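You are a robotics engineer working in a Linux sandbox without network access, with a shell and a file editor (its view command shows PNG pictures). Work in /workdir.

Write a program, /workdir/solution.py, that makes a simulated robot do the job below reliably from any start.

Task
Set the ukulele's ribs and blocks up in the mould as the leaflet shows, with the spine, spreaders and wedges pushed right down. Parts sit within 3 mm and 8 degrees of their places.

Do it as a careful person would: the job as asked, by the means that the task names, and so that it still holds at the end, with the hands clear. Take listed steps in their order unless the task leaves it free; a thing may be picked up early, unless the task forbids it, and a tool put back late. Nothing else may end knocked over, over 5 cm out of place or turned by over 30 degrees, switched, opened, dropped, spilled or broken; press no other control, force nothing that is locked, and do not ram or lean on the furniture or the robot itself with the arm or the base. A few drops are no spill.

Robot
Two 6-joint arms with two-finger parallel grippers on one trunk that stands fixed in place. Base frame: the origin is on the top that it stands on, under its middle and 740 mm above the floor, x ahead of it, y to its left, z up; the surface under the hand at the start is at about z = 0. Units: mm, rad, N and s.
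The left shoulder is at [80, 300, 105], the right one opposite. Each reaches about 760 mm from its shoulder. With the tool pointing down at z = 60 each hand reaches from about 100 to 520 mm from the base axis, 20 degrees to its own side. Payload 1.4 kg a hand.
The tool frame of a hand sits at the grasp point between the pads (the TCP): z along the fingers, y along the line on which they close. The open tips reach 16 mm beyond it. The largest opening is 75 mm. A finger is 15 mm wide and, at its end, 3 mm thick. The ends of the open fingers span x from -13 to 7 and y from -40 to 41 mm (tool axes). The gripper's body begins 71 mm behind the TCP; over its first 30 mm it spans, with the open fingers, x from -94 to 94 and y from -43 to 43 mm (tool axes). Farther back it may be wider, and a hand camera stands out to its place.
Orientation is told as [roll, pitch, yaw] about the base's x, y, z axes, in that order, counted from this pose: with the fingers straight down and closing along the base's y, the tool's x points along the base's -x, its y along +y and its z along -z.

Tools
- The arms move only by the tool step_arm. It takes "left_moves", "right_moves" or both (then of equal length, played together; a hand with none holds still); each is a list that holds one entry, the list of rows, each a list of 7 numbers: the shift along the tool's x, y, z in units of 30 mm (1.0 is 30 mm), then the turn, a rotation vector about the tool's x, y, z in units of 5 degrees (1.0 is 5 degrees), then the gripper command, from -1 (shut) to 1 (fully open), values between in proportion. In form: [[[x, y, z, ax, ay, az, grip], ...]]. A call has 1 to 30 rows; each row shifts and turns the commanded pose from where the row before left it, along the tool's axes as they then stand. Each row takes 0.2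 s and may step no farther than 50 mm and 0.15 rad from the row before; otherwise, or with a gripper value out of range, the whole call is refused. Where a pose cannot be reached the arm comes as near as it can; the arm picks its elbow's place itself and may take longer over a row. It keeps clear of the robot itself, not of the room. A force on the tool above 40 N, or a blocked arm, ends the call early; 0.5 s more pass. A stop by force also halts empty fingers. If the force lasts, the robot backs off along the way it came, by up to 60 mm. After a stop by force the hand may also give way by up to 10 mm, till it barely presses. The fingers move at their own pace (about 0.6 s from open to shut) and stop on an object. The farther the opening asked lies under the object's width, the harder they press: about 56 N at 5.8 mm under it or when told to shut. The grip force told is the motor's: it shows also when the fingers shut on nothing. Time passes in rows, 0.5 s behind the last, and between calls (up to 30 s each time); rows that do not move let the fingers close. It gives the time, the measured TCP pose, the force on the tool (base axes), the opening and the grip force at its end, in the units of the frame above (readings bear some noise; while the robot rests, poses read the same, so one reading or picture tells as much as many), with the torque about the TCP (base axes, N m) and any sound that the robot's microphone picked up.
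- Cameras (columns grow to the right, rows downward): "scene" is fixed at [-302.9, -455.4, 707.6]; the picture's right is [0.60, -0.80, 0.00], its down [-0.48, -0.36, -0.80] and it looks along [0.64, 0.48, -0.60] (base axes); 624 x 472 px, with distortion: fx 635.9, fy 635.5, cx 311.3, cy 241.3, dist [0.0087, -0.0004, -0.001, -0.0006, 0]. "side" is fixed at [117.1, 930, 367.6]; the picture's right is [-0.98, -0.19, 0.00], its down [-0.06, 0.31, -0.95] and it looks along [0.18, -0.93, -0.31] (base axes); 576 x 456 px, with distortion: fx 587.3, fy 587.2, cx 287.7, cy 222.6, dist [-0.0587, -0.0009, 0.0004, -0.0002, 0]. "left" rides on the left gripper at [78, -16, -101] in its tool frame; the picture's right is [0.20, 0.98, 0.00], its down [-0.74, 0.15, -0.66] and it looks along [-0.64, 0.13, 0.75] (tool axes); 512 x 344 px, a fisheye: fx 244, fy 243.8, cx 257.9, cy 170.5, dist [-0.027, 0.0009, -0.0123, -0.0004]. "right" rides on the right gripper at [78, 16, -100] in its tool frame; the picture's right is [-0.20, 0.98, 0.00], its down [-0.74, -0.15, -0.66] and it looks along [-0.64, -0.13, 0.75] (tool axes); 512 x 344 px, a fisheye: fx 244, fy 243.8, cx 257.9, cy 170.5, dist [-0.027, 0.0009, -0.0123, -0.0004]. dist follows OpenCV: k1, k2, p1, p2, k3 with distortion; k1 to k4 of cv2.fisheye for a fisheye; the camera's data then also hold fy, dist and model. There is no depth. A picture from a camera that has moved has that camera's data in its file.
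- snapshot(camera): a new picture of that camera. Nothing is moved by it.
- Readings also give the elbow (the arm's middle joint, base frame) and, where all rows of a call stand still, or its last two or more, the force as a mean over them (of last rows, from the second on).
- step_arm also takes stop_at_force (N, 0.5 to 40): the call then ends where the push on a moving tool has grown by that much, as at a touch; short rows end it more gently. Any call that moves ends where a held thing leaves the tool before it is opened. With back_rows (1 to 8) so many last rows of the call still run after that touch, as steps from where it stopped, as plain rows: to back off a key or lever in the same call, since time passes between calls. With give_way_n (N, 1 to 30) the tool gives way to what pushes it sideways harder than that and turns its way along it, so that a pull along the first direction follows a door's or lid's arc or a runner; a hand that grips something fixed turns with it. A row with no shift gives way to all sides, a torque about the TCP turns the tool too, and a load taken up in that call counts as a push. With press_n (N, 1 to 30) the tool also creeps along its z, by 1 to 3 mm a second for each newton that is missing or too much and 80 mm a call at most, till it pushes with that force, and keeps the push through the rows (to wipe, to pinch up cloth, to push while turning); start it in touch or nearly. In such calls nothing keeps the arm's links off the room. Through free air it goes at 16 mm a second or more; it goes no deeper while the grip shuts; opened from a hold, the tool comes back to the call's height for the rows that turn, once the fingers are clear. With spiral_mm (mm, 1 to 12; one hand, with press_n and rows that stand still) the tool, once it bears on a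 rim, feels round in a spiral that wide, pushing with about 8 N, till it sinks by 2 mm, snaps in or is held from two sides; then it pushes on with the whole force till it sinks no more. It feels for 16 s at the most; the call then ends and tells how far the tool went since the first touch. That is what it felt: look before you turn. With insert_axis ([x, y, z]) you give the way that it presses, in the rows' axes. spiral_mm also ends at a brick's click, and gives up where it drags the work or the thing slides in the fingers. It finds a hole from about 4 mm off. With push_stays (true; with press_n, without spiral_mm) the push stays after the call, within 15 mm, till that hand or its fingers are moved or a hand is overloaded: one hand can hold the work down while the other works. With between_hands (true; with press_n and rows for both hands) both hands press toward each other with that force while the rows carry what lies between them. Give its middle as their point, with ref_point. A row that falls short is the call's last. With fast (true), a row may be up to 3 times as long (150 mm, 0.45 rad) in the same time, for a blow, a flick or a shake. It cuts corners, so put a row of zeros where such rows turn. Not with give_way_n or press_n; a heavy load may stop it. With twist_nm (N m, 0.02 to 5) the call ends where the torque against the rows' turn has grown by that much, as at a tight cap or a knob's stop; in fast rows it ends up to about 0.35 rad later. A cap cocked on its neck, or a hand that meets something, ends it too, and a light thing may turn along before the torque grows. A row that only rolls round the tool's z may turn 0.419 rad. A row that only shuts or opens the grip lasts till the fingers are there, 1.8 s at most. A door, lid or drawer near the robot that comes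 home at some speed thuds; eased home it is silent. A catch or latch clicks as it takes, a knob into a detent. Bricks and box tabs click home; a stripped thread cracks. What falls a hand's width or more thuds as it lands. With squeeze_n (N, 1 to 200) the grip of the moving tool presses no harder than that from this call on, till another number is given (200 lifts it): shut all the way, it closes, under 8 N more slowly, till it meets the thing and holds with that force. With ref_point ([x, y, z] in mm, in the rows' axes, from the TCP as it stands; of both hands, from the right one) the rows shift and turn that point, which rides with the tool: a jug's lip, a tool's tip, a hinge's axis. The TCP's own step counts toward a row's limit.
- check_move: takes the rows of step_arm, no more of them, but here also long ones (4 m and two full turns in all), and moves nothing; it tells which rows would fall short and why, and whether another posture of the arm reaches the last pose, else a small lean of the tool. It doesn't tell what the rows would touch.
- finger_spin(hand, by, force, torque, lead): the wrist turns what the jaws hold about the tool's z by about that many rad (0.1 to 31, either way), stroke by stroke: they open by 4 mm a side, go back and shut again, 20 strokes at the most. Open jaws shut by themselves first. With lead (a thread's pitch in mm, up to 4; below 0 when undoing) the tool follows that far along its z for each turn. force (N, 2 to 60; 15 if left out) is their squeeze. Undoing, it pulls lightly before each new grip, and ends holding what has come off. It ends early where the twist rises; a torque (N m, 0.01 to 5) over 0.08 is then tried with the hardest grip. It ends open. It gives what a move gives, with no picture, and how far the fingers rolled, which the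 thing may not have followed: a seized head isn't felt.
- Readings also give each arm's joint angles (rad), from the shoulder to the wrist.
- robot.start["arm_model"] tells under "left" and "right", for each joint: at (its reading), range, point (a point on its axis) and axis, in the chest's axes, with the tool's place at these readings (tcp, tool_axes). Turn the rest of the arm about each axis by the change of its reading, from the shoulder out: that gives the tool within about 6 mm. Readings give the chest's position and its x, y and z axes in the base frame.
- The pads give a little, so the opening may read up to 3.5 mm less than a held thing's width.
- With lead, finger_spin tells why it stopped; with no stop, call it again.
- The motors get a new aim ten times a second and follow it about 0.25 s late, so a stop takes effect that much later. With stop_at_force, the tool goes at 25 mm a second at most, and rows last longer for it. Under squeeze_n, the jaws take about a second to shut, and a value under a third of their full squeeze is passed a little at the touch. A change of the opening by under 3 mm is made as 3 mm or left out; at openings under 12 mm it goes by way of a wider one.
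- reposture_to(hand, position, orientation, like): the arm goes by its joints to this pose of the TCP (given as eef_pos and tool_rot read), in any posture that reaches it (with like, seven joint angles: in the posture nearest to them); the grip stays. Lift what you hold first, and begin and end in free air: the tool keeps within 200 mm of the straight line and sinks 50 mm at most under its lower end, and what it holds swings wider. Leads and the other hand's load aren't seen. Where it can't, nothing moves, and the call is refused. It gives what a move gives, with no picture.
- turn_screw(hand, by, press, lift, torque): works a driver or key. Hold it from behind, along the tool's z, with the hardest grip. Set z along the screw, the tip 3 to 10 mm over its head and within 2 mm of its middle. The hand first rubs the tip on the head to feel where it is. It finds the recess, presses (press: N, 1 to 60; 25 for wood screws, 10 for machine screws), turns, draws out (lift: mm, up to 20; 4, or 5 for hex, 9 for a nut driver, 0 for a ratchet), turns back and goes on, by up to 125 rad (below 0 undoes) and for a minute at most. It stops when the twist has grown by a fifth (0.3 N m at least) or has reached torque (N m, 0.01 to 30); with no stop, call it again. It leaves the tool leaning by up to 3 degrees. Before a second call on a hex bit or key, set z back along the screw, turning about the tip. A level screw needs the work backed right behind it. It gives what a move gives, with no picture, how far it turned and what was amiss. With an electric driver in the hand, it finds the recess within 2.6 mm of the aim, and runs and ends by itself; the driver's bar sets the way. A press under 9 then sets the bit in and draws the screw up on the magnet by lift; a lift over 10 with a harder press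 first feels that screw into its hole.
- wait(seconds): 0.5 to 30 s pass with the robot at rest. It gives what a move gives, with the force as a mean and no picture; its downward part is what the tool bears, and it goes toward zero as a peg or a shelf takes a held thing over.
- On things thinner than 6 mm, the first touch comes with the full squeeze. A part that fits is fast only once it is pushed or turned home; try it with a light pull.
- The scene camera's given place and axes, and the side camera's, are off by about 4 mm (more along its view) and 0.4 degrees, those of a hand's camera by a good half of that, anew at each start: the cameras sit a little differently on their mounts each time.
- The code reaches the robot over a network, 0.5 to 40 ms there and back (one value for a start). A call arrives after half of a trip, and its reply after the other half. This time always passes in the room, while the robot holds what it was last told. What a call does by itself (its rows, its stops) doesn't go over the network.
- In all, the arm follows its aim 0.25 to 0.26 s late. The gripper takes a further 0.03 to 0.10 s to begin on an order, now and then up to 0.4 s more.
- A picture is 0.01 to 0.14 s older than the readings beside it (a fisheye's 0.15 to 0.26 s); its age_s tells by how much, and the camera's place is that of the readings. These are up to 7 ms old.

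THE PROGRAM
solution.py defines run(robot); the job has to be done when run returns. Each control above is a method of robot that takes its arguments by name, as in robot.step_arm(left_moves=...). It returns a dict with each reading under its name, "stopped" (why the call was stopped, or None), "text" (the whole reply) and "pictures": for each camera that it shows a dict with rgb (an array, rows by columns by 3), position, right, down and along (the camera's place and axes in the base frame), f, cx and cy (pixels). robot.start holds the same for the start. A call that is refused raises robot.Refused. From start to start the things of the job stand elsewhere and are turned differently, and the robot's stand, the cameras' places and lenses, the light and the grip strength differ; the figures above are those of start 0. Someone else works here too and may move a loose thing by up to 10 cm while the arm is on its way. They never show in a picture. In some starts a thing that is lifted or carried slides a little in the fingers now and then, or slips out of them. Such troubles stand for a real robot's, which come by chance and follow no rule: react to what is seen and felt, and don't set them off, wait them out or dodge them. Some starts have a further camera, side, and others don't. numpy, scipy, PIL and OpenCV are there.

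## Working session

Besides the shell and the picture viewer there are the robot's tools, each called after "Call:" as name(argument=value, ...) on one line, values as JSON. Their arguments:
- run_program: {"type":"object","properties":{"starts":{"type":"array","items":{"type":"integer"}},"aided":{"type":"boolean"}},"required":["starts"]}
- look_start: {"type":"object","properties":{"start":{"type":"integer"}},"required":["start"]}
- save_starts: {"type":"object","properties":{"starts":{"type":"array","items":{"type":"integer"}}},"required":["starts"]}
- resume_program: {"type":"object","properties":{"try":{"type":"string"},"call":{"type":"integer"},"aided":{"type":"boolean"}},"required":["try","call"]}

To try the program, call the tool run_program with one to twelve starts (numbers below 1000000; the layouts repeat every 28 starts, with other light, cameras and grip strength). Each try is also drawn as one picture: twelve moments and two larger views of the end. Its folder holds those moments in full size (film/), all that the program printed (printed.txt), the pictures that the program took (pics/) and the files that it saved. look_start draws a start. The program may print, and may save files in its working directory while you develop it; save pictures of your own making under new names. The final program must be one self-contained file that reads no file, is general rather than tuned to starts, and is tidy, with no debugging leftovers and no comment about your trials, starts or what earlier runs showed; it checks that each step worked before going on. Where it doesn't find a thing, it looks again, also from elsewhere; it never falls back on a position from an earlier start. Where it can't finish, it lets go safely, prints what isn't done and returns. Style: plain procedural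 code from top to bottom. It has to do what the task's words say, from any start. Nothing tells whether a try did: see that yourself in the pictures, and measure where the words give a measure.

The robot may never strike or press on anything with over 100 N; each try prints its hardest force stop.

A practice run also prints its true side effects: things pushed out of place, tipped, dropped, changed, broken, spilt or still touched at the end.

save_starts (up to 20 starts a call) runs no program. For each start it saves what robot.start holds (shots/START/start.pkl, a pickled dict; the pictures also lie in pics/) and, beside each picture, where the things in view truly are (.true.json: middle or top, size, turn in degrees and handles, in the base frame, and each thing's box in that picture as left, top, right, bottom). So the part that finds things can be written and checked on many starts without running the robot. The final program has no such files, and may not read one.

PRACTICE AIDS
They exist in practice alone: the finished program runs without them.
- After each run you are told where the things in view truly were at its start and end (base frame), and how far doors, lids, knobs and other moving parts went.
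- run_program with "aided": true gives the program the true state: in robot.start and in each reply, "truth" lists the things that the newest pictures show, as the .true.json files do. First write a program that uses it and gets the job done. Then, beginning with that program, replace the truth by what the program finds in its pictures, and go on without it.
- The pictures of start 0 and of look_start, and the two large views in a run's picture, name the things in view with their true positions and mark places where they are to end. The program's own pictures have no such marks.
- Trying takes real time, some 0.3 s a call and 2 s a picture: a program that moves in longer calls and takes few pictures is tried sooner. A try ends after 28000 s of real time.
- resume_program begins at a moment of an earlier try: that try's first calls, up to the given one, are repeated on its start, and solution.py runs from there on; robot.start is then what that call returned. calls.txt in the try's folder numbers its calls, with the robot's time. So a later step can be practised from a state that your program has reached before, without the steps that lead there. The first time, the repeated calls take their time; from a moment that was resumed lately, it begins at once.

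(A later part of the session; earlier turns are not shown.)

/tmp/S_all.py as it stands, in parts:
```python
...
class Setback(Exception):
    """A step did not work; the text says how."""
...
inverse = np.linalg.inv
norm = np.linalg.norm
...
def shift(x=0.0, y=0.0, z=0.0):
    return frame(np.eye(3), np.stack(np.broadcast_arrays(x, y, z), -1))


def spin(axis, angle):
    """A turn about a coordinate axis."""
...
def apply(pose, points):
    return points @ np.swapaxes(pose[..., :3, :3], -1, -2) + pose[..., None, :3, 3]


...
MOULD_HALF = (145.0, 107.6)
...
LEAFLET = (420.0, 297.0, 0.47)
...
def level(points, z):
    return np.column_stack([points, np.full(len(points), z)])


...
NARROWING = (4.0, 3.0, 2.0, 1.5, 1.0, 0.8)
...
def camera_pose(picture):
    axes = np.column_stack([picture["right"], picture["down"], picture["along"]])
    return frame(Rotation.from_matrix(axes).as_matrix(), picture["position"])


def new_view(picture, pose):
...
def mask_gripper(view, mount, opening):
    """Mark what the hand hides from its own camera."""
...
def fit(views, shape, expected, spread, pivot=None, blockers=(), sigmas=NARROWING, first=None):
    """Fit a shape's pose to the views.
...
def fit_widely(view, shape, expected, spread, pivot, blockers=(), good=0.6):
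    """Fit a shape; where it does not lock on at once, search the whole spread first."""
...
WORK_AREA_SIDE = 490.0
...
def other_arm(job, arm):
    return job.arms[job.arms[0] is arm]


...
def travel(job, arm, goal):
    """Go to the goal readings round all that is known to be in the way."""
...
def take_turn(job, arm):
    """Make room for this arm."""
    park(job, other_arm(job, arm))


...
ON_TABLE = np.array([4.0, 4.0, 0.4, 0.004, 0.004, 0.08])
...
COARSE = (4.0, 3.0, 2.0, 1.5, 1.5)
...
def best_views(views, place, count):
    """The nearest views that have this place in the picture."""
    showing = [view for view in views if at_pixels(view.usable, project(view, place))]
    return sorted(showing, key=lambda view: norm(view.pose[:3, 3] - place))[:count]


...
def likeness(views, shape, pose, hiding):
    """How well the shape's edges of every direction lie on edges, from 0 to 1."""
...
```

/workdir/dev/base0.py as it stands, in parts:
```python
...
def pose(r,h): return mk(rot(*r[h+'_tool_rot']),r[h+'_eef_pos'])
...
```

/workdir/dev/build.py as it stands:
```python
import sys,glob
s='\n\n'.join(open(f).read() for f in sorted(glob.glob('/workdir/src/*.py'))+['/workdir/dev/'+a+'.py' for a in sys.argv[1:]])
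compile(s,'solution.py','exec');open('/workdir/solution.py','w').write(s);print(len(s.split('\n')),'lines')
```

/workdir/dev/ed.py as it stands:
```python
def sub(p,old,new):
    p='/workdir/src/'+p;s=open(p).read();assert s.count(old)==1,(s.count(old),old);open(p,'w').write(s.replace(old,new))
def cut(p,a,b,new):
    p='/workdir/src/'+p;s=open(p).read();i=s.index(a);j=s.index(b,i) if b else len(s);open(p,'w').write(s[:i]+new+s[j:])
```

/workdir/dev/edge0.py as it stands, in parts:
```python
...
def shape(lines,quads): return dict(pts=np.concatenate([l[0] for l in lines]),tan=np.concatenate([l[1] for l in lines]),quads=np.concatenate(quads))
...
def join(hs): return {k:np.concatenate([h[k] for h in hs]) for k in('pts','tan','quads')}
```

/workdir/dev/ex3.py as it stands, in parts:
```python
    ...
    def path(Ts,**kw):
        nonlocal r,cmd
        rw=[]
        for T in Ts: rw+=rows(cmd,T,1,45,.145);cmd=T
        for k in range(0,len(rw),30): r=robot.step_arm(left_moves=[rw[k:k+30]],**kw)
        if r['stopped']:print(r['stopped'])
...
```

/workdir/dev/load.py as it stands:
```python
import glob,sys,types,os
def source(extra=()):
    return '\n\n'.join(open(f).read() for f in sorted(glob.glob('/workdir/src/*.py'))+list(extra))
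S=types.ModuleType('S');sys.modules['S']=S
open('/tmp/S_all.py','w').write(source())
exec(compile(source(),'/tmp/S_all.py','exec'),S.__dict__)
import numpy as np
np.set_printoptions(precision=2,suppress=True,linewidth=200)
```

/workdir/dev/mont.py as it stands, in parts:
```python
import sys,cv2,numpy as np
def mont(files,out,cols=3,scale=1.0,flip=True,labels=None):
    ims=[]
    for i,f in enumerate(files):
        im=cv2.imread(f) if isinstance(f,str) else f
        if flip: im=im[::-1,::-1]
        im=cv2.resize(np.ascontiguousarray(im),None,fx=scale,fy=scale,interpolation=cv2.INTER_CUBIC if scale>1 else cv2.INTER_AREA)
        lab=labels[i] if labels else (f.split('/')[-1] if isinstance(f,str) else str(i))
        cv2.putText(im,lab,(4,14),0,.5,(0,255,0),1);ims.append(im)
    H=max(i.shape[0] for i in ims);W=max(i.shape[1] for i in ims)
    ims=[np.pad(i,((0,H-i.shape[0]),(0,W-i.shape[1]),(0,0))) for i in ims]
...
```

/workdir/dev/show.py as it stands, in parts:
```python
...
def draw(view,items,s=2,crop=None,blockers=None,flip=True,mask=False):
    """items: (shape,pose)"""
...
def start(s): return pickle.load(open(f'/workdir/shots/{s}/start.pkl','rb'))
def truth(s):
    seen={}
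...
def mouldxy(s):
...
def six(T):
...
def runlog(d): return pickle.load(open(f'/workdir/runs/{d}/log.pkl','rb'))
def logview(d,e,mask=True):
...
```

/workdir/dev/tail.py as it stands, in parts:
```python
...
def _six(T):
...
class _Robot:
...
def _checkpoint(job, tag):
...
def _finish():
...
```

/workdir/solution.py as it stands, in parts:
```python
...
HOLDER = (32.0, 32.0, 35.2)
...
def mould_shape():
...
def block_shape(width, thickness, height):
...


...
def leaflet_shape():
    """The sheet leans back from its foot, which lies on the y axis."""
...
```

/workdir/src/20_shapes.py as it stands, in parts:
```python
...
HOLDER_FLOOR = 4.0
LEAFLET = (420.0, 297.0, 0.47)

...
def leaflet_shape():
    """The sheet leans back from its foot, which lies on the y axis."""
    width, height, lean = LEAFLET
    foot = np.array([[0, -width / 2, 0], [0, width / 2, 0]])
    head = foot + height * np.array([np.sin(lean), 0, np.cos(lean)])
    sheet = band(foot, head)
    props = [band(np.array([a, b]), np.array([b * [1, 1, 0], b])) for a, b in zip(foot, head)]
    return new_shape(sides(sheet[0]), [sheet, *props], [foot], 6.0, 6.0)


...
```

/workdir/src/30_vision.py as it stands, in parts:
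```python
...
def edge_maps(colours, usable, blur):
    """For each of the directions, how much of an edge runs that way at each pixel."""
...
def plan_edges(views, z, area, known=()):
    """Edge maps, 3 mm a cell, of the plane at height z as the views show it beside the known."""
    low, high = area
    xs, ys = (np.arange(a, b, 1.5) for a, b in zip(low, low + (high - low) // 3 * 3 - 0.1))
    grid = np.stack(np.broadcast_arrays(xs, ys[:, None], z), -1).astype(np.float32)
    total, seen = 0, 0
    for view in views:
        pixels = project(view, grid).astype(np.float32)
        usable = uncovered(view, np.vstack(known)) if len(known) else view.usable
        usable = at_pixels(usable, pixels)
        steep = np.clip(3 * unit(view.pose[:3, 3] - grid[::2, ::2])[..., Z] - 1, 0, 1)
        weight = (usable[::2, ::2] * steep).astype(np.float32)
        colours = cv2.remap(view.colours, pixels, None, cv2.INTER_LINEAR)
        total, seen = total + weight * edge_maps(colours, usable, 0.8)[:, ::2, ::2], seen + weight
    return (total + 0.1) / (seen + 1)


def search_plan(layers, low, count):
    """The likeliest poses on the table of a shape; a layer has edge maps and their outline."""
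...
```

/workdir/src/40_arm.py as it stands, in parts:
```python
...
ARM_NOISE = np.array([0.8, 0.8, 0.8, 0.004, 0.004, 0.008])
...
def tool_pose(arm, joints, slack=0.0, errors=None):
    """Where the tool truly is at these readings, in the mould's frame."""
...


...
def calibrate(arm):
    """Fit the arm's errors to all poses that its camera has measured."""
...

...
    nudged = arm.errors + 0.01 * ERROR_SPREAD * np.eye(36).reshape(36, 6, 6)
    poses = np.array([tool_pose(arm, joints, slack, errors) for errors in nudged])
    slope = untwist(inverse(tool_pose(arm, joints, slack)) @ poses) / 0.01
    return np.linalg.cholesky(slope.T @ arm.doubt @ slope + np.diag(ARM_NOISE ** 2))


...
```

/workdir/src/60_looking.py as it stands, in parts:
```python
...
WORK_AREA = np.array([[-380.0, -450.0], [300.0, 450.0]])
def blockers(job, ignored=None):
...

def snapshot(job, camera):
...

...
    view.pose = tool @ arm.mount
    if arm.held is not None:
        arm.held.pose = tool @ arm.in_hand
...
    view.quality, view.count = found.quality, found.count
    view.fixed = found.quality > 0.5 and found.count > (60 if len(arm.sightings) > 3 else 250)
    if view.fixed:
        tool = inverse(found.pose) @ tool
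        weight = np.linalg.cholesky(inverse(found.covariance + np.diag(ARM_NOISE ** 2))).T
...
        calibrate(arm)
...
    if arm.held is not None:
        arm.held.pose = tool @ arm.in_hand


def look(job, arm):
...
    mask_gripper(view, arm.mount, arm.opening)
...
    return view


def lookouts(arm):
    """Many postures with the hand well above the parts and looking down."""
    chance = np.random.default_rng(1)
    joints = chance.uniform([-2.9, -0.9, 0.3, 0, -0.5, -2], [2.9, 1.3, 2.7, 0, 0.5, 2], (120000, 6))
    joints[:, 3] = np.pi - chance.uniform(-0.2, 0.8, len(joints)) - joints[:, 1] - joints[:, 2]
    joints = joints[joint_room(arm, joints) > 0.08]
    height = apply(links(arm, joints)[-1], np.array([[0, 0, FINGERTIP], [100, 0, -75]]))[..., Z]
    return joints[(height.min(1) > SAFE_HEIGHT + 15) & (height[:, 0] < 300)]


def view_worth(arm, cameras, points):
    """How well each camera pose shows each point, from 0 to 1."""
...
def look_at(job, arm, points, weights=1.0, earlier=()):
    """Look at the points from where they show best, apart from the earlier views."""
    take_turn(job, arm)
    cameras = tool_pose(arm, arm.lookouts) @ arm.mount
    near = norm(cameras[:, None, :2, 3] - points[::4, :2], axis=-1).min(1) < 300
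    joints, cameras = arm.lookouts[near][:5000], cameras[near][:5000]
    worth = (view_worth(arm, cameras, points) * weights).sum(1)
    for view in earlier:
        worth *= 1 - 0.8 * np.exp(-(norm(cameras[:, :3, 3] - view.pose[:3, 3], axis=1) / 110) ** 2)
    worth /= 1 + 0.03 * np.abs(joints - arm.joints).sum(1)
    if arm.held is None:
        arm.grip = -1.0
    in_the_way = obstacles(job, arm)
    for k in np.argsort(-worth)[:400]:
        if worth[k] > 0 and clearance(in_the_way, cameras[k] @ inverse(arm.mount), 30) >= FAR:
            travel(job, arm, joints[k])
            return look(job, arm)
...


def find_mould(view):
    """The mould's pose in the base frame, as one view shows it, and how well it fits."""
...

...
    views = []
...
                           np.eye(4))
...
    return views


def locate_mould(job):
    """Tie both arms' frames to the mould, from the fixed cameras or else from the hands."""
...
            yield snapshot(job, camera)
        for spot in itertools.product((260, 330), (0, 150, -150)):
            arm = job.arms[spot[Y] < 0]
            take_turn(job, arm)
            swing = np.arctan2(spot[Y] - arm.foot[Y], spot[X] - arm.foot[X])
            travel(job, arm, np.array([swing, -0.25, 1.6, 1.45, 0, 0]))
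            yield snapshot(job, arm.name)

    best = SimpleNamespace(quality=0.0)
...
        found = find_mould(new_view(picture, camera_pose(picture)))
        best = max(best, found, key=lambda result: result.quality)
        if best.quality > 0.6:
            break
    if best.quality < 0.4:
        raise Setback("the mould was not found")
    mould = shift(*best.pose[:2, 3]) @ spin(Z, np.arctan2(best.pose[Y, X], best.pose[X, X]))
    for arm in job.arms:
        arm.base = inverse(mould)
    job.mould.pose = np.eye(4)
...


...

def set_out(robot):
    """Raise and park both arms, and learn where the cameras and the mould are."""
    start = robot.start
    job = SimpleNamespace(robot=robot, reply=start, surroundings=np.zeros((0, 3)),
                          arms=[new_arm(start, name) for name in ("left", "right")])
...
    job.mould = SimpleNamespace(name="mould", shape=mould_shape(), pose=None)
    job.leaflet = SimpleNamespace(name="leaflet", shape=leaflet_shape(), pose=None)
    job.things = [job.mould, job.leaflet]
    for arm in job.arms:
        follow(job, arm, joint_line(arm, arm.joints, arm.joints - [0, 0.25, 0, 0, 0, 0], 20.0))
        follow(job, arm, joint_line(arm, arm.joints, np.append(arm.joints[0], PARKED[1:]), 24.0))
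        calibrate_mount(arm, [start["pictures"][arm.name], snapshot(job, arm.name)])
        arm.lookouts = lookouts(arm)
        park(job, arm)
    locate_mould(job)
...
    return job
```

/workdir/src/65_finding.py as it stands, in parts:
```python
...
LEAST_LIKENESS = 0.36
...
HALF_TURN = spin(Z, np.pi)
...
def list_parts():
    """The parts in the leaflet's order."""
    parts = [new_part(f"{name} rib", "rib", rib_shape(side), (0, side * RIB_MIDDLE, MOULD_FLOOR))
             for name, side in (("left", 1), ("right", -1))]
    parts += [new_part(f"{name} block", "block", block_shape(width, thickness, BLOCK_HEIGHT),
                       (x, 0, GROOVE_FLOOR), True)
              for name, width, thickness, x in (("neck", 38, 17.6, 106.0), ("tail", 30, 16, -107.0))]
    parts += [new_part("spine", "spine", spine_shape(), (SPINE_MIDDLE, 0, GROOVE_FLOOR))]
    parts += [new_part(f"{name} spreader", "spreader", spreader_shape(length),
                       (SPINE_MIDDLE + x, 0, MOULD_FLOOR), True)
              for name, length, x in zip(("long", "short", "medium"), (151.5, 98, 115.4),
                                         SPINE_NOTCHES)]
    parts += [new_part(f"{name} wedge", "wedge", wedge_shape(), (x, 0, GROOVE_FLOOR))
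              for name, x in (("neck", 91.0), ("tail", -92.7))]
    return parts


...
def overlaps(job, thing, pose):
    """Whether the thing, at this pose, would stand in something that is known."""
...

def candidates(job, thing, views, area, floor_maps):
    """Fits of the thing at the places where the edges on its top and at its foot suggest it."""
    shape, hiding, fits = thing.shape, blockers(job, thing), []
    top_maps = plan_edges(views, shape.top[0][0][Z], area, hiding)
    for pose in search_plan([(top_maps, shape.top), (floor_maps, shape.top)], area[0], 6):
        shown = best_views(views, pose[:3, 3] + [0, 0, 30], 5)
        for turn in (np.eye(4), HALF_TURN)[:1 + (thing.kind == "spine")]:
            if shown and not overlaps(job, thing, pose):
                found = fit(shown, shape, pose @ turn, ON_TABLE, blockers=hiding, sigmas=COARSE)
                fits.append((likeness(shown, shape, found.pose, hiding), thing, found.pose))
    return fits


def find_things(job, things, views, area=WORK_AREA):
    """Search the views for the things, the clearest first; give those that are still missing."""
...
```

View /workdir/v/a.png

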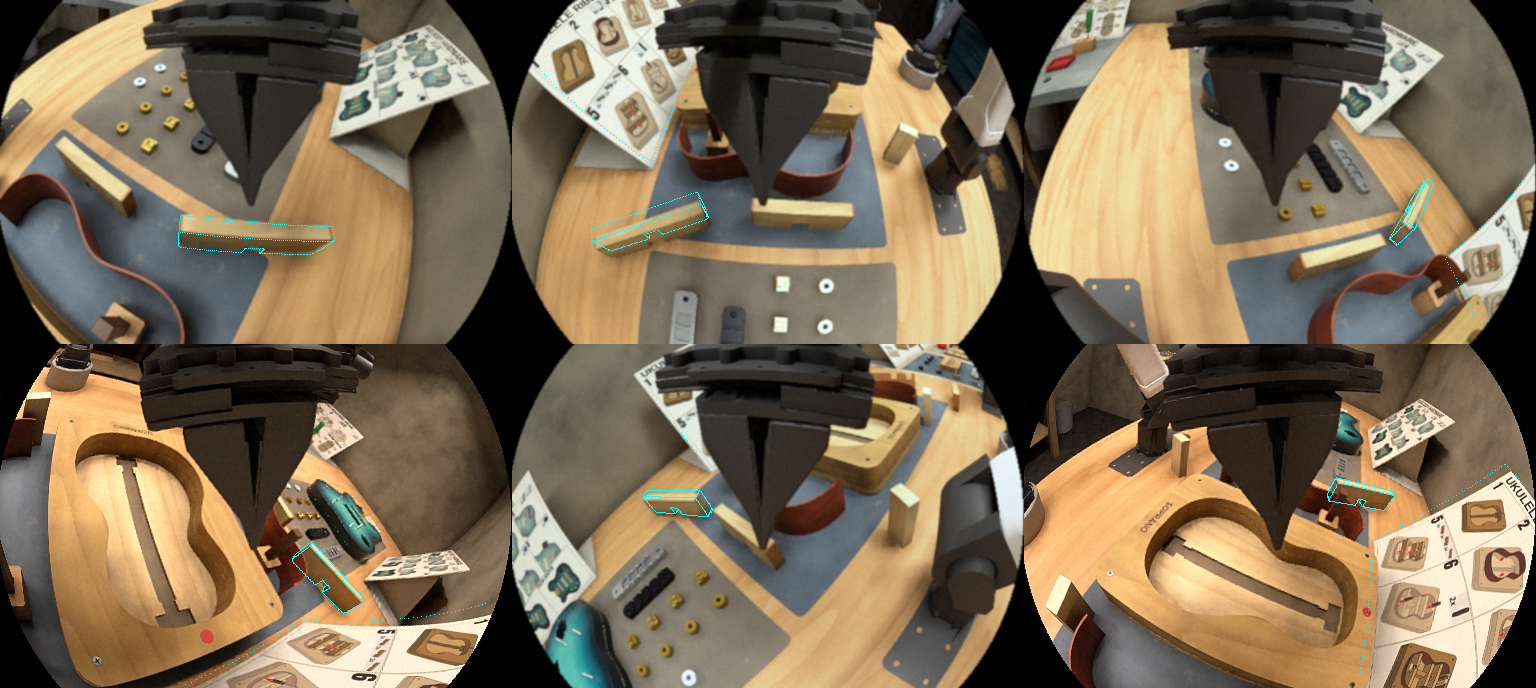

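```bash
cd /workdir; cat > /tmp/e.py <<'E'
import sys;sys.path.insert(0,'/workdir/dev')
from ed import *
cut('60_looking.py','def look(job','def lookouts','''def anchor(job, arm, view):
    """Place the view's camera. Where it shows the mould, that fixes it and teaches the arm."""
    tool = tool_pose(arm, view.joints, view.slack)
    view.pose = tool @ arm.mount
    if arm.held is not None:
        arm.held.pose = tool @ arm.in_hand
    spread = 1.5 * tool_spread(arm, view.joints, view.slack)
    found = fit_widely(view, job.mould.shape, np.eye(4), spread, tool, blockers(job, job.mould))
    view.quality, view.count = found.quality, found.count
    view.fixed = found.quality > 0.5 and found.count > (60 if len(arm.sightings) > 3 else 250)
    if view.fixed:
        tool = inverse(found.pose) @ tool
        weight = np.linalg.cholesky(inverse(found.covariance + np.diag(ARM_NOISE ** 2))).T
        arm.sightings.append((view.joints, view.slack, tool, weight))
        calibrate(arm)
    view.tool, view.pose = tool, tool @ arm.mount
    if arm.held is not None:
        arm.held.pose = tool @ arm.in_hand


def look(job, arm):
    view = new_view(snapshot(job, arm.name), None)
    view.joints, view.slack = arm.joints, arm.slack
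    mask_gripper(view, arm.mount, arm.opening)
    anchor(job, arm, view)
    return view


''')
sub('40_arm.py','''def tool_spread(arm):
    """The root of the covariance of the tool's pose, in its own axes, as the arm stands."""''','''def tool_spread(arm, joints, slack):
    """The root of the covariance of the tool's pose, in its own axes, at these readings."""''')
sub('40_arm.py','tool_pose(arm, arm.joints, arm.slack, errors) for','tool_pose(arm, joints, slack, errors) for')
sub('40_arm.py','inverse(tool_pose(arm, arm.joints, arm.slack)) @ poses','inverse(tool_pose(arm, joints, slack)) @ poses')
cut('60_looking.py','def locate_mould','def set_out','''def fixed_views(job):
    """Pictures of the fixed cameras, placed by the mould."""
    views = []
    for camera in job.fixed_cameras:
        picture = snapshot(job, camera)
        view = new_view(picture, job.arms[0].base @ camera_pose(picture))
        found = fit_widely(view, job.mould.shape, np.eye(4), (6, 6, 6, 0.01, 0.01, 0.01),
                           np.eye(4))
        view.pose = inverse(found.pose) @ view.pose
        views += [view] * bool(found.quality > 0.45)
    return views


def locate_mould(job):
    """Tie both arms' frames to the mould, from the fixed cameras or else from the hands."""
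    def pictures():
        for camera in job.fixed_cameras:
            yield snapshot(job, camera)
        for spot in itertools.product((260, 330), (0, 150, -150)):
            arm = job.arms[spot[Y] < 0]
            take_turn(job, arm)
            swing = np.arctan2(spot[Y] - arm.foot[Y], spot[X] - arm.foot[X])
            travel(job, arm, np.array([swing, -0.25, 1.6, 1.45, 0, 0]))
            yield snapshot(job, arm.name)

    best = SimpleNamespace(quality=0.0)
    for picture in pictures():
        found = find_mould(new_view(picture, camera_pose(picture)))
        best = max(best, found, key=lambda result: result.quality)
        if best.quality > 0.6:
            break
    if best.quality < 0.4:
        raise Setback("the mould was not found")
    mould = shift(*best.pose[:2, 3]) @ spin(Z, np.arctan2(best.pose[Y, X], best.pose[X, X]))
    for arm in job.arms:
        arm.base = inverse(mould)
    job.mould.pose = np.eye(4)
    fence = np.meshgrid(range(60, 400, 10), [-WORK_AREA_SIDE, WORK_AREA_SIDE], range(0, 300, 10))
    job.surroundings = np.stack(fence, -1).reshape(-1, 3)


def locate_leaflet(job):
    """The leaflet stands behind the mould; its place matters only as an obstacle."""
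    leaflet = job.leaflet
    leaflet.pose = shift(MOULD_HALF[X] + 20)
    for view in fixed_views(job)[:1]:
        spread = (10, 30, 0.5, 0.002, 0.005, 0.03)
        found = fit_widely(view, leaflet.shape, leaflet.pose, spread, leaflet.pose,
                           blockers(job, leaflet), good=1.0)
        if found.quality > 0.45:
            leaflet.pose = found.pose


def survey(job, count, area=WORK_AREA):
    """Look over an area with both hands; count is the number of views for each."""
    xs, ys = np.meshgrid(*(np.arange(low + 60, high - 40, 45) for low, high in area.T))
    spots = level(np.column_stack([xs.ravel(), ys.ravel()]), 40)
    spots = spots[(np.abs(spots[:, :2]) > MOULD_HALF).any(1)
                  & ((spots[:, X] < MOULD_HALF[X] + 20) | (np.abs(spots[:, Y]) > LEAFLET[0] / 2))]
    need, views = np.ones(len(spots)), []
    for arm in sorted(job.arms, key=lambda arm: arm.parked):
        own = []
        while len(arm.sightings) < 4:
            if len(own) == 9:
                raise Setback(f"the {arm.name} hand's camera cannot make out the mould")
            own.append(look_at(job, arm, job.mould.shape.points[::20], earlier=own))
        mine, theirs = (norm(spots - apply(a.base, a.foot[None]), axis=1)
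                        for a in (arm, other_arm(job, arm)))
        nearer = np.clip(0.5 + (theirs - mine) / 200, 0, 1)
        for k in range(len(own) + count):
            if k == len(own):
                own.append(look_at(job, arm, spots, need * nearer, own))
            need *= 1 - 0.7 * view_worth(arm, own[k].pose[None], spots)[0]
        for view in own:
            if not view.fixed:
                anchor(job, arm, view)
        views += own
    return views


''')
sub('60_looking.py','''    job.mould = Simple''','''    job.fixed_cameras = [camera for camera in ("scene", "side") if camera in start["pictures"]]
    job.mould = Simple''')
sub('60_looking.py','''    locate_mould(job)
    return job''','''    locate_mould(job)
    locate_leaflet(job)
    return job''')
sub('60_looking.py','''            return look(job, arm)
    return None''','''            return look(job, arm)
    raise Setback("there is no free place to look from")''')
cut('65_finding.py','\n\ndef find_leaflet',None,'')
E
python3 /tmp/e.py; tail -5 src/65_finding.py
cat > dev/ex8.py <<'E'
def run(robot):
    robot=_Robot(robot);t=_time.process_time();globals()['_VERBOSE']=False
    try:
        job=set_out(robot);print('leaflet',_six(job.leaflet.pose)[[0,1,5]].round(),round(_time.process_time()-t))
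        views=survey(job,5)
        _pk.dump([(v.n,v.pose,v.fixed) for v in views],open('views.pkl','wb'))
        job.parts=list_parts();job.holders=[SimpleNamespace(name='holder',kind='holder',shape=holder_shape(),pose=None) for _ in 'ab']
        job.things+=job.parts+job.holders;P=job.parts[:8]+job.holders
        print(''.join('F' if v.fixed else '-' for v in views),round(_time.process_time()-t))
        find_things(job,P,views)
        print(' '.join(f'{p.likeness:.2f}' if p.pose is not None else 'NONE' for p in P),round(_time.process_time()-t))
        _checkpoint(job,'found')
    finally:_finish()
E
python3 dev/build.py tail ex8
```

```text
        missing = [thing for thing in things if thing.pose is None]
        if len(missing) == len(things):
            break
        things = missing
    return things
1290 lines
```

Call:
run_program(starts=[6,1,10,19])

```text
start 6: the program crashed; ended at 128 s after 58 calls; force stops 0; side effects: none; picture: runs/010_start6/film.png
truly, at the start (base frame, mm): bent mahogany rib middle [360.0, -60.0, 28.0], turned -90.0 degrees; bent mahogany rib middle [360.0, 300.0, 28.0], turned 90.0 degrees; wide neck block middle [215.0, -29.0, 36.0], turned -76.0 degrees; narrow tail block middle [157.0, 266.0, 36.0], turned 157.0 degrees; notched spine middle [386.0, -212.0, 20.0], turned -159.0 degrees; long spreader middle [491.0, 414.0, 24.0], turned 26.0 degrees; short spreader middle [170.0, -175.0, 24.0], turned 99.0 degrees; medium spreader middle [310.0, 376.0, 24.0], turned 179.0 degrees; walnut wedge middle [425.0, -32.0, 48.0], turned 0.0 degrees; walnut wedge middle [425.0, 272.0, 48.0], turned 0.0 degrees; black jack socket middle [328.0, -435.0, 11.0], turned -90.0 degrees; brass saddle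 middle [328.0, 456.0, 7.0], turned -90.0 degrees; blue tone potentiometer middle [259.0, -435.0, 18.0], turned -90.0 degrees; brass thumb nut middle [278.0, 458.0, 5.0], turned -90.0 degrees; brass saddle middle [328.0, 504.0, 7.0], turned -90.0 degrees; brass thumb nut middle [278.0, 507.0, 5.0], turned -90.0 degrees
truly, at the end (base frame, mm): bent mahogany rib middle [360.0, -60.0, 28.0], turned -90.0 degrees; bent mahogany rib middle [360.0, 300.0, 28.0], turned 90.0 degrees; wide neck block middle [215.0, -29.0, 36.0], turned -76.0 degrees; narrow tail block middle [157.0, 266.0, 36.0], turned 157.0 degrees; notched spine middle [386.0, -212.0, 20.0], turned -159.0 degrees; long spreader middle [491.0, 414.0, 24.0], turned 26.0 degrees; short spreader middle [170.0, -175.0, 24.0], turned 99.0 degrees; medium spreader middle [310.0, 376.0, 24.0], turned 179.0 degrees; walnut wedge middle [425.0, -32.0, 48.0], turned 0.0 degrees; walnut wedge middle [425.0, 272.0, 48.0], turned 0.0 degrees; large volume potentiometer middle [119.0, -435.0, 18.0], turned -90.0 degrees; large volume potentiometer middle [189.0, -435.0, 18.0], turned -90.0 degrees; silver bridge bar middle [437.0, 540.0, 6.0], turned 0.0 degrees; blue tone potentiometer middle [259.0, -435.0, 18.0], turned -90.0 degrees; tapered control panel middle [120.0, -600.0, 11.0], turned -90.0 degrees; black tailpiece middle [380.0, 540.0, 6.0], turned 0.0 degrees
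leaflet [186. -19.   1.] 4
Traceback (most recent call last):
  File "solution.py", line 1283, in run
    job.parts=list_parts();job.holders=[SimpleNamespace(name='holder',kind='holder',shape=holder_shape(),pose=None) for _ in 'ab']
                                                                                          ^^^^^^^^^^^^
NameError: name 'holder_shape' is not defined. Did you mean: 'mould_shape'?

start 1: the program crashed; ended at 124 s after 52 calls; force stops 0; side effects: none; picture: runs/010_start1/film.png
truly, at the start (base frame, mm): bent mahogany rib middle [366.0, -214.0, 28.0], turned -90.0 degrees; bent mahogany rib middle [360.0, 150.0, 28.0], turned 90.0 degrees; wide neck block middle [208.0, -238.0, 36.0], turned 95.0 degrees; narrow tail block middle [199.0, 69.0, 36.0], turned 174.0 degrees; notched spine middle [433.0, -390.0, 20.0], turned -70.0 degrees; long spreader middle [392.0, 243.0, 24.0], turned -24.0 degrees; short spreader middle [256.0, -395.0, 24.0], turned -95.0 degrees; medium spreader middle [163.0, 131.0, 24.0], turned 15.0 degrees; walnut wedge middle [425.0, -182.0, 48.0], turned 0.0 degrees; walnut wedge middle [425.0, 122.0, 48.0], turned 0.0 degrees; brass saddle middle [328.0, 306.0, 7.0], turned -90.0 degrees; brass saddle middle [328.0, 354.0, 7.0], turned -90.0 degrees; black tailpiece middle [380.0, 390.0, 6.0], turned 0.0 degrees; silver bridge bar middle [437.0, 390.0, 6.0], turned 0.0 degrees; brass thumb nut middle [278.0, 308.0, 5.0], turned -90.0 degrees; brass saddle middle [328.0, 402.0, 7.0], turned -90.0 degrees
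truly, at the end (base frame, mm): bent mahogany rib middle [366.0, -214.0, 28.0], turned -90.0 degrees; bent mahogany rib middle [360.0, 150.0, 28.0], turned 90.0 degrees; wide neck block middle [208.0, -238.0, 36.0], turned 95.0 degrees; narrow tail block middle [199.0, 69.0, 36.0], turned 174.0 degrees; notched spine middle [433.0, -390.0, 20.0], turned -70.0 degrees; long spreader middle [392.0, 243.0, 24.0], turned -24.0 degrees; short spreader middle [256.0, -395.0, 24.0], turned -95.0 degrees; medium spreader middle [163.0, 131.0, 24.0], turned 15.0 degrees; walnut wedge middle [425.0, -182.0, 48.0], turned 0.0 degrees; walnut wedge middle [425.0, 122.0, 48.0], turned 0.0 degrees; white spacer collar middle [227.0, 450.0, 4.0], turned -90.0 degrees; white spacer collar middle [227.0, 398.0, 4.0], turned -90.0 degrees; brass thumb nut middle [278.0, 455.0, 5.0], turned -90.0 degrees; brass thumb nut middle [278.0, 406.0, 5.0], turned -90.0 degrees; brass thumb nut middle [278.0, 357.0, 5.0], turned -90.0 degrees; brass saddle middle [328.0, 450.0, 7.0], turned -90.0 degrees
leaflet [180.  -4.  -0.] 2
Traceback (most recent call last):
  File "solution.py", line 1283, in run
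    job.parts=list_parts();job.holders=[SimpleNamespace(name='holder',kind='holder',shape=holder_shape(),pose=None) for _ in 'ab']
                                                                                          ^^^^^^^^^^^^
NameError: name 'holder_shape' is not defined. Did you mean: 'mould_shape'?

start 10: the program crashed; ended at 130 s after 54 calls; force stops 0; side effects: none; picture: runs/010_start10/film.png
truly, at the start (base frame, mm): bent mahogany rib middle [360.0, -310.0, 28.0], turned -90.0 degrees; bent mahogany rib middle [360.0, 50.0, 28.0], turned 90.0 degrees; wide neck block middle [172.0, -204.0, 36.0], turned -82.0 degrees; narrow tail block middle [219.0, 12.0, 36.0], turned -69.0 degrees; notched spine middle [469.0, -469.0, 20.0], turned 114.0 degrees; long spreader middle [489.0, 172.0, 24.0], turned 166.0 degrees; short spreader middle [321.0, -416.0, 24.0], turned -124.0 degrees; medium spreader middle [154.0, 146.0, 24.0], turned -56.0 degrees; walnut wedge middle [425.0, -282.0, 48.0], turned 0.0 degrees; walnut wedge middle [425.0, 22.0, 48.0], turned 0.0 degrees; black tailpiece middle [380.0, 290.0, 6.0], turned 0.0 degrees; silver bridge bar middle [437.0, 290.0, 6.0], turned 0.0 degrees; brass saddle middle [328.0, 302.0, 7.0], turned -90.0 degrees; brass saddle middle [328.0, 254.0, 7.0], turned -90.0 degrees; brass saddle middle [328.0, 350.0, 7.0], turned -90.0 degrees; brass saddle middle [328.0, 206.0, 7.0], turned -90.0 degrees
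truly, at the end (base frame, mm): bent mahogany rib middle [360.0, -310.0, 28.0], turned -90.0 degrees; bent mahogany rib middle [360.0, 50.0, 28.0], turned 90.0 degrees; wide neck block middle [172.0, -204.0, 36.0], turned -82.0 degrees; narrow tail block middle [219.0, 12.0, 36.0], turned -69.0 degrees; notched spine middle [469.0, -469.0, 20.0], turned 114.0 degrees; long spreader middle [489.0, 172.0, 24.0], turned 166.0 degrees; short spreader middle [321.0, -416.0, 24.0], turned -124.0 degrees; medium spreader middle [154.0, 146.0, 24.0], turned -56.0 degrees; walnut wedge middle [425.0, -282.0, 48.0], turned 0.0 degrees; walnut wedge middle [425.0, 22.0, 48.0], turned 0.0 degrees; white spacer collar middle [227.0, 350.0, 4.0], turned -90.0 degrees; brass thumb nut middle [278.0, 355.0, 5.0], turned -90.0 degrees; white spacer collar middle [227.0, 298.0, 4.0], turned -90.0 degrees; brass thumb nut middle [278.0, 306.0, 5.0], turned -90.0 degrees; brass saddle middle [328.0, 350.0, 7.0], turned -90.0 degrees; teal bass body middle [345.0, 592.0, 33.0], turned -90.0 degrees
leaflet [179. -32.   1.] 3
Traceback (most recent call last):
  File "solution.py", line 1283, in run
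    job.parts=list_parts();job.holders=[SimpleNamespace(name='holder',kind='holder',shape=holder_shape(),pose=None) for _ in 'ab']
                                                                                          ^^^^^^^^^^^^
NameError: name 'holder_shape' is not defined. Did you mean: 'mould_shape'?

start 19: the program crashed; ended at 105 s after 50 calls; force stops 0; side effects: none; picture: runs/010_start19/film.png
truly, at the start (base frame, mm): bent mahogany rib middle [360.0, -210.0, 28.0], turned -90.0 degrees; bent mahogany rib middle [360.0, 150.0, 28.0], turned 90.0 degrees; wide neck block middle [300.0, -178.0, 36.0], turned -103.0 degrees; narrow tail block middle [145.0, -6.0, 36.0], turned -126.0 degrees; notched spine middle [465.0, -326.0, 20.0], turned -142.0 degrees; long spreader middle [431.0, 257.0, 24.0], turned -144.0 degrees; short spreader middle [188.0, -358.0, 24.0], turned -33.0 degrees; medium spreader middle [56.0, 133.0, 24.0], turned -152.0 degrees; walnut wedge middle [425.0, -182.0, 48.0], turned 0.0 degrees; walnut wedge middle [425.0, 122.0, 48.0], turned 0.0 degrees; brass saddle middle [328.0, 306.0, 7.0], turned -90.0 degrees; brass saddle middle [328.0, 354.0, 7.0], turned -90.0 degrees; black tailpiece middle [380.0, 390.0, 6.0], turned 0.0 degrees; silver bridge bar middle [437.0, 390.0, 6.0], turned 0.0 degrees; brass thumb nut middle [278.0, 308.0, 5.0], turned -90.0 degrees; brass saddle middle [328.0, 402.0, 7.0], turned -90.0 degrees
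truly, at the end (base frame, mm): bent mahogany rib middle [360.0, -210.0, 28.0], turned -90.0 degrees; bent mahogany rib middle [360.0, 150.0, 28.0], turned 90.0 degrees; wide neck block middle [300.0, -178.0, 36.0], turned -103.0 degrees; narrow tail block middle [145.0, -6.0, 36.0], turned -126.0 degrees; notched spine middle [465.0, -326.0, 20.0], turned -142.0 degrees; long spreader middle [431.0, 257.0, 24.0], turned -144.0 degrees; short spreader middle [188.0, -358.0, 24.0], turned -33.0 degrees; medium spreader middle [56.0, 133.0, 24.0], turned -152.0 degrees; walnut wedge middle [425.0, -182.0, 48.0], turned 0.0 degrees; walnut wedge middle [425.0, 122.0, 48.0], turned 0.0 degrees; white spacer collar middle [227.0, 450.0, 4.0], turned -90.0 degrees; white spacer collar middle [227.0, 398.0, 4.0], turned -90.0 degrees; brass thumb nut middle [278.0, 455.0, 5.0], turned -90.0 degrees; brass thumb nut middle [278.0, 406.0, 5.0], turned -90.0 degrees; brass thumb nut middle [278.0, 357.0, 5.0], turned -90.0 degrees; brass saddle middle [328.0, 450.0, 7.0], turned -90.0 degrees
leaflet [180.   4.   0.] 2
Traceback (most recent call last):
  File "solution.py", line 1283, in run
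    job.parts=list_parts();job.holders=[SimpleNamespace(name='holder',kind='holder',shape=holder_shape(),pose=None) for _ in 'ab']
                                                                                          ^^^^^^^^^^^^
NameError: name 'holder_shape' is not defined. Did you mean: 'mould_shape'?
```

```bash
cd /workdir; cat >> dev/build.py <<'E'
import builtins,dis,types
ns={};exec(compile(s,'solution.py','exec'),ns)
def walk(c):
    for i in dis.get_instructions(c):
        if i.opname=='LOAD_GLOBAL' and i.argval not in ns and not hasattr(builtins,i.argval):print('UNDEFINED',i.argval,'in',c.co_name)
    for k in c.co_consts:
        if isinstance(k,types.CodeType):walk(k)
walk(compile(s,'solution.py','exec'))
for f in sorted(glob.glob('/workdir/src/*.py')):
    for n,l in enumerate(open(f)):
        if len(l)>101:print('LONG',f[13:],n+1)
E
sed -i 's/holder_shape()/block_shape(*HOLDER)/' dev/ex8.py; python3 dev/build.py tail ex8
cat > dev/t22.py <<'E'
import sys,time;sys.path.insert(0,'/workdir/dev')
from show import *
for s in(6,1,10,19):
    d=f'010_start{s}';L={e['n']:e for e in runlog(d)['views']};V=[]
    for n,T,f in pickle.load(open(f'runs/{d}/views.pkl','rb')):v=logview(d,L[n]);v.pose=T;v.fixed=f;V.append(v)
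    job=SimpleNamespace(things=[SimpleNamespace(name='m',shape=mould_shape(),pose=np.eye(4)),SimpleNamespace(name='l',shape=leaflet_shape(),pose=dict(L[n]['things'])['leaflet'])]);job.leaflet=job.things[1]
    P=list_parts()[:8]+[SimpleNamespace(name='holder',kind='holder',shape=block_shape(*HOLDER),pose=None) for _ in 'ab'];job.things+=P
    t0=time.time();find_things(job,P,V);tr=np.array([np.array(t['centre'])-mouldxy(s) for t in truth(s)])[:,:2]
    print(''.join('-F'[int(v.fixed)] for v in V),'|'.join(f'{p.name} {p.likeness:.2f} {norm(tr-p.pose[:2,3],axis=1).min():.0f}' if p.pose is not None else p.name+' NONE' for p in P),time.time()-t0)
    if s==6:cv2.imwrite('v/a.png',np.hstack([draw(v,[(leaflet_shape(),job.leaflet.pose)],1) for v in (V[0],V[4],V[9])]))
E
python3 dev/t22.py
```

```text
1290 lines
LONG 65_finding.py 24
FFFFFF-FFFFFFFF-F- left rib 0.63 10|right rib 0.61 11|neck block 0.67 0|tail block 0.63 1|spine 0.54 0|long spreader 0.53 1|short spreader 0.63 0|medium spreader 0.55 1|holder 0.58 0|holder 0.56 0 29.420082092285156
FFFFF-FFFFFFF-FFFF left rib 0.65 10|right rib 0.69 8|neck block 0.64 0|tail block NONE|spine NONE|long spreader 0.53 1|short spreader 0.54 2|medium spreader 0.56 1|holder 0.54 0|holder NONE 43.1844642162323
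FFFFFFFF-FFFF-FF-F left rib 0.64 9|right rib 0.64 9|neck block 0.62 0|tail block 0.61 1|spine 0.46 1|long spreader 0.55 1|short spreader NONE|medium spreader 0.56 1|holder 0.53 1|holder 0.51 0 29.693308115005493
FFFFFFF-FFFFFF-F-F left rib 0.62 11|right rib 0.60 11|neck block 0.50 1|tail block 0.69 1|spine 0.44 2|long spreader 0.51 2|short spreader 0.48 1|medium spreader 0.56 1|holder 0.51 0|holder 0.46 0 33.23978137969971
```

View /workdir/v/a.png

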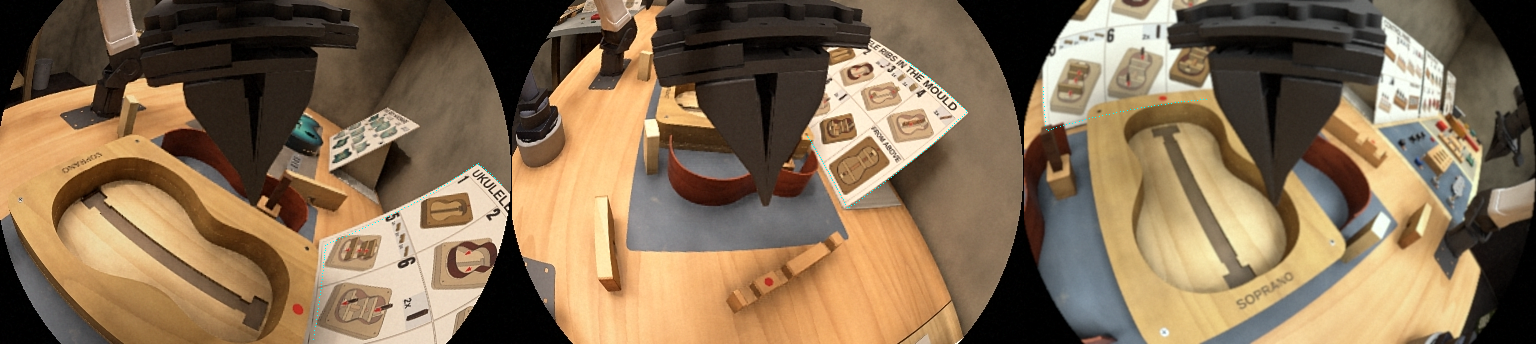

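```bash
cd /workdir; cat >> dev/show.py <<'E'
def surveyviews(d):
    L={e['n']:e for e in runlog(d)['views']};V=[]
    for n,T,f in pickle.load(open(f'/workdir/runs/{d}/views.pkl','rb')):v=logview(d,L[n]);v.pose=T;v.fixed=f;V.append(v)
    return V,dict(L[n]['things'])
def truepose(s,key):
    t=[t for t in truth(s) if key in t['name']][0];c=np.array(t['centre'])-mouldxy(s);return shift(c[0],c[1])@spin(Z,np.radians(t['yaw']))
def grid(ims,cols,out='/workdir/v/a.png'):
    ims=list(ims)+[ims[0]*0]*(-len(ims)%cols);cv2.imwrite(out,np.vstack([np.hstack(ims[i:i+cols]) for i in range(0,len(ims),cols)]))
E
cat > dev/t23.py <<'E'
import sys,time;sys.path.insert(0,'/workdir/dev')
from show import *
P={p.name:p for p in list_parts()};ims=[];M=mould_shape()
for s,k in((1,'tail block'),(1,'spine'),(10,'short spreader')):
    V,th=surveyviews(f'010_start{s}');T=truepose(s,k);h=P[k].shape
    W=best_views(V,T[:3,3]+[0,0,30],5);f=fit(W,h,T,ON_TABLE,blockers=[M.faces],sigmas=COARSE)
    print(k,likeness(W,h,f.pose,[M.faces]),[(v.n,round(likeness([v],h,f.pose,[M.faces]),2)) for v in W])
    for v in W[:3]:ims.append(draw(v,[(h,T)],1))
grid(ims,3)
for s in(6,1,10,19):
    V,th=surveyviews(f'010_start{s}');V=[v for v in V if v.fixed]
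    for x in(165,175):
        f=fit(V,leaflet_shape(),shift(x,th['leaflet'][1,3]),(10,10,3,.002,.03,.03),blockers=[M.faces],sigmas=(9,7,5,*NARROWING));print(s,round(f.quality,2),six(f.pose))
E
python3 dev/t23.py
```

```text
tail block 0.6591197901237066 [(37, np.float64(0.64)), (16, np.float64(0.58)), (29, np.float64(0.5)), (31, np.float64(0.53)), (18, np.float64(0.5))]
spine 0.39743298181466574 [(44, np.float64(0.15)), (48, np.float64(0.53)), (52, np.float64(0.46)), (46, np.float64(0.5)), (29, np.float64(0.26))]
short spreader 0.501460342966696 [(45, np.float64(0.47)), (48, np.float64(0.51)), (50, np.float64(0.49)), (54, np.float64(0.46)), (20, np.float64(0.3))]
6 0.67 [170.65 -21.02   5.65  -0.05   2.97   0.51]
6 0.67 [170.65 -21.03   5.64  -0.05   2.97   0.51]
1 0.65 [164.56  -2.46   5.64  -0.02   2.86  -0.52]
1 0.65 [164.56  -2.46   5.63  -0.02   2.86  -0.52]
10 0.7 [162.33 -27.2    6.6    0.     2.62   1.41]
10 0.7 [162.34 -27.2    6.6    0.     2.62   1.41]
19 0.37 [161.24   3.15  12.66   0.03   5.4   -1.49]
19 0.62 [177.34  -0.97   5.56   0.06   2.59   0.  ]
```

View /workdir/v/a.png

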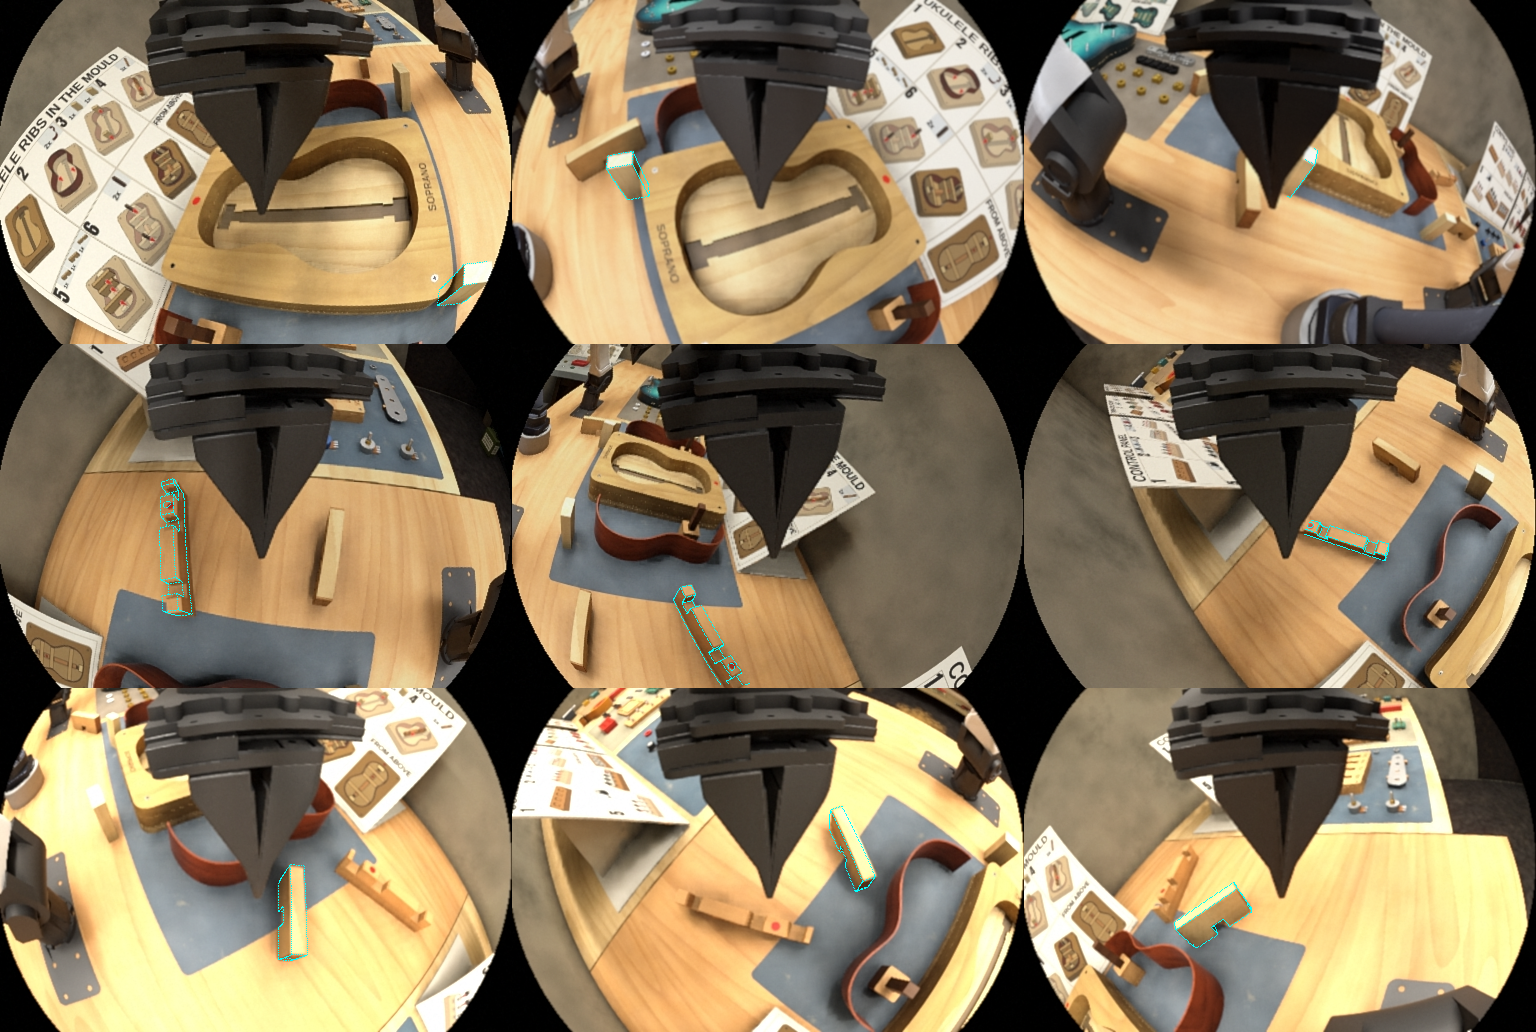

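```bash
cd /workdir; cat > /tmp/e.py <<'E'
import sys;sys.path.insert(0,'/workdir/dev')
from ed import *
sub('20_shapes.py','LEAFLET = (420.0, 297.0, 0.47)','LEAFLET = (420.0, 297.0, 0.52)')
sub('20_shapes.py','foot = np.array([[0, -width / 2, 0], [0, width / 2, 0]])','foot = np.array([[0, -width / 2, 5.6], [0, width / 2, 5.6]])')
sub('30_vision.py','edge_maps(colours, usable, 0.8)[:, ::2, ::2]','edge_maps(colours, usable, 1.2)[:, ::2, ::2]')
sub('65_finding.py','''              for name, width, thickness, x in (("neck", 38, 17.6, 106.0), ("tail", 30, 16, -107.0))]''','''              for name, width, thickness, x in (("neck", 38, 17.6, 106), ("tail", 30, 16, -107))]''')
cut('65_finding.py','def candidates',None,'''def suggestions(job, things, views, area, count):
    """Poses for the things that the edges at their tops and at their feet suggest."""
    known = blockers(job) if len(views) > 1 else ()
    maps = functools.lru_cache(None)(lambda z: plan_edges(views, z, area, known))
    for thing in things:
        top = thing.shape.top
        for pose in search_plan([(maps(top[0][0][Z]), top), (maps(0), top)], area[0], count):
            if not overlaps(job, thing, pose):
                yield thing, pose
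                if thing.kind == "spine":
                    yield thing, pose @ HALF_TURN


def accept_clearest(job, suggested, views):
    """Give their poses to the things that fit the views best."""
    fits = []
    for thing, pose in suggested:
        shown, hiding = best_views(views, pose[:3, 3] + [0, 0, 30], 5), blockers(job)
        found = fit(shown, thing.shape, pose, ON_TABLE, blockers=hiding, sigmas=COARSE)
        if found.quality > 0.25:
            fits.append((likeness(shown, thing.shape, found.pose, hiding), thing, found.pose))
    fits.sort(key=lambda found: -found[0])
    for score, thing, pose in fits:
        clear = score > max(0.8 * fits[0][0], LEAST_LIKENESS)
        if clear and thing.pose is None and not overlaps(job, thing, pose):
            thing.pose, thing.likeness = pose, score


def unplaced(things):
    return [thing for thing in things if thing.pose is None]


def find_things(job, things, views, area=WORK_AREA):
    """Search all the views together for the things, then each by itself for the rest."""
    for thing in things:
        thing.pose = None
    for groups, count in (([views], 8), ([[view] for view in views], 3)):
        while missing := unplaced(things):
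            accept_clearest(job, [pair for group in groups
                                  for pair in suggestions(job, missing, group, area, count)], views)
            if len(unplaced(things)) == len(missing):
                break
''')
E
python3 /tmp/e.py; sed -i '/if s==6/d' dev/t22.py; time python3 dev/t22.py
```

```text
FFFFFF-FFFFFFFF-F- left rib 0.63 10|right rib 0.61 11|neck block 0.67 0|tail block 0.63 1|spine 0.54 0|long spreader 0.53 1|short spreader 0.63 0|medium spreader 0.55 1|holder 0.58 0|holder 0.55 0 20.1436767578125
FFFFF-FFFFFFF-FFFF left rib 0.65 10|right rib 0.69 8|neck block 0.64 0|tail block NONE|spine 0.44 4|long spreader 0.53 1|short spreader 0.54 2|medium spreader 0.56 1|holder 0.54 0|holder 0.49 0 59.45578694343567
FFFFFFFF-FFFF-FF-F left rib 0.64 9|right rib 0.62 9|neck block 0.62 0|tail block 0.61 1|spine 0.46 1|long spreader 0.55 1|short spreader 0.53 1|medium spreader 0.56 1|holder 0.53 1|holder 0.51 0 31.497699737548828
FFFFFFF-FFFFFF-F-F left rib 0.62 11|right rib 0.60 11|neck block 0.50 1|tail block 0.69 1|spine 0.44 2|long spreader 0.52 1|short spreader 0.48 1|medium spreader 0.56 1|holder 0.51 0|holder 0.46 0 27.551194429397583
real	2m20.232s
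user	2m22.710s
sys	0m12.439s
```

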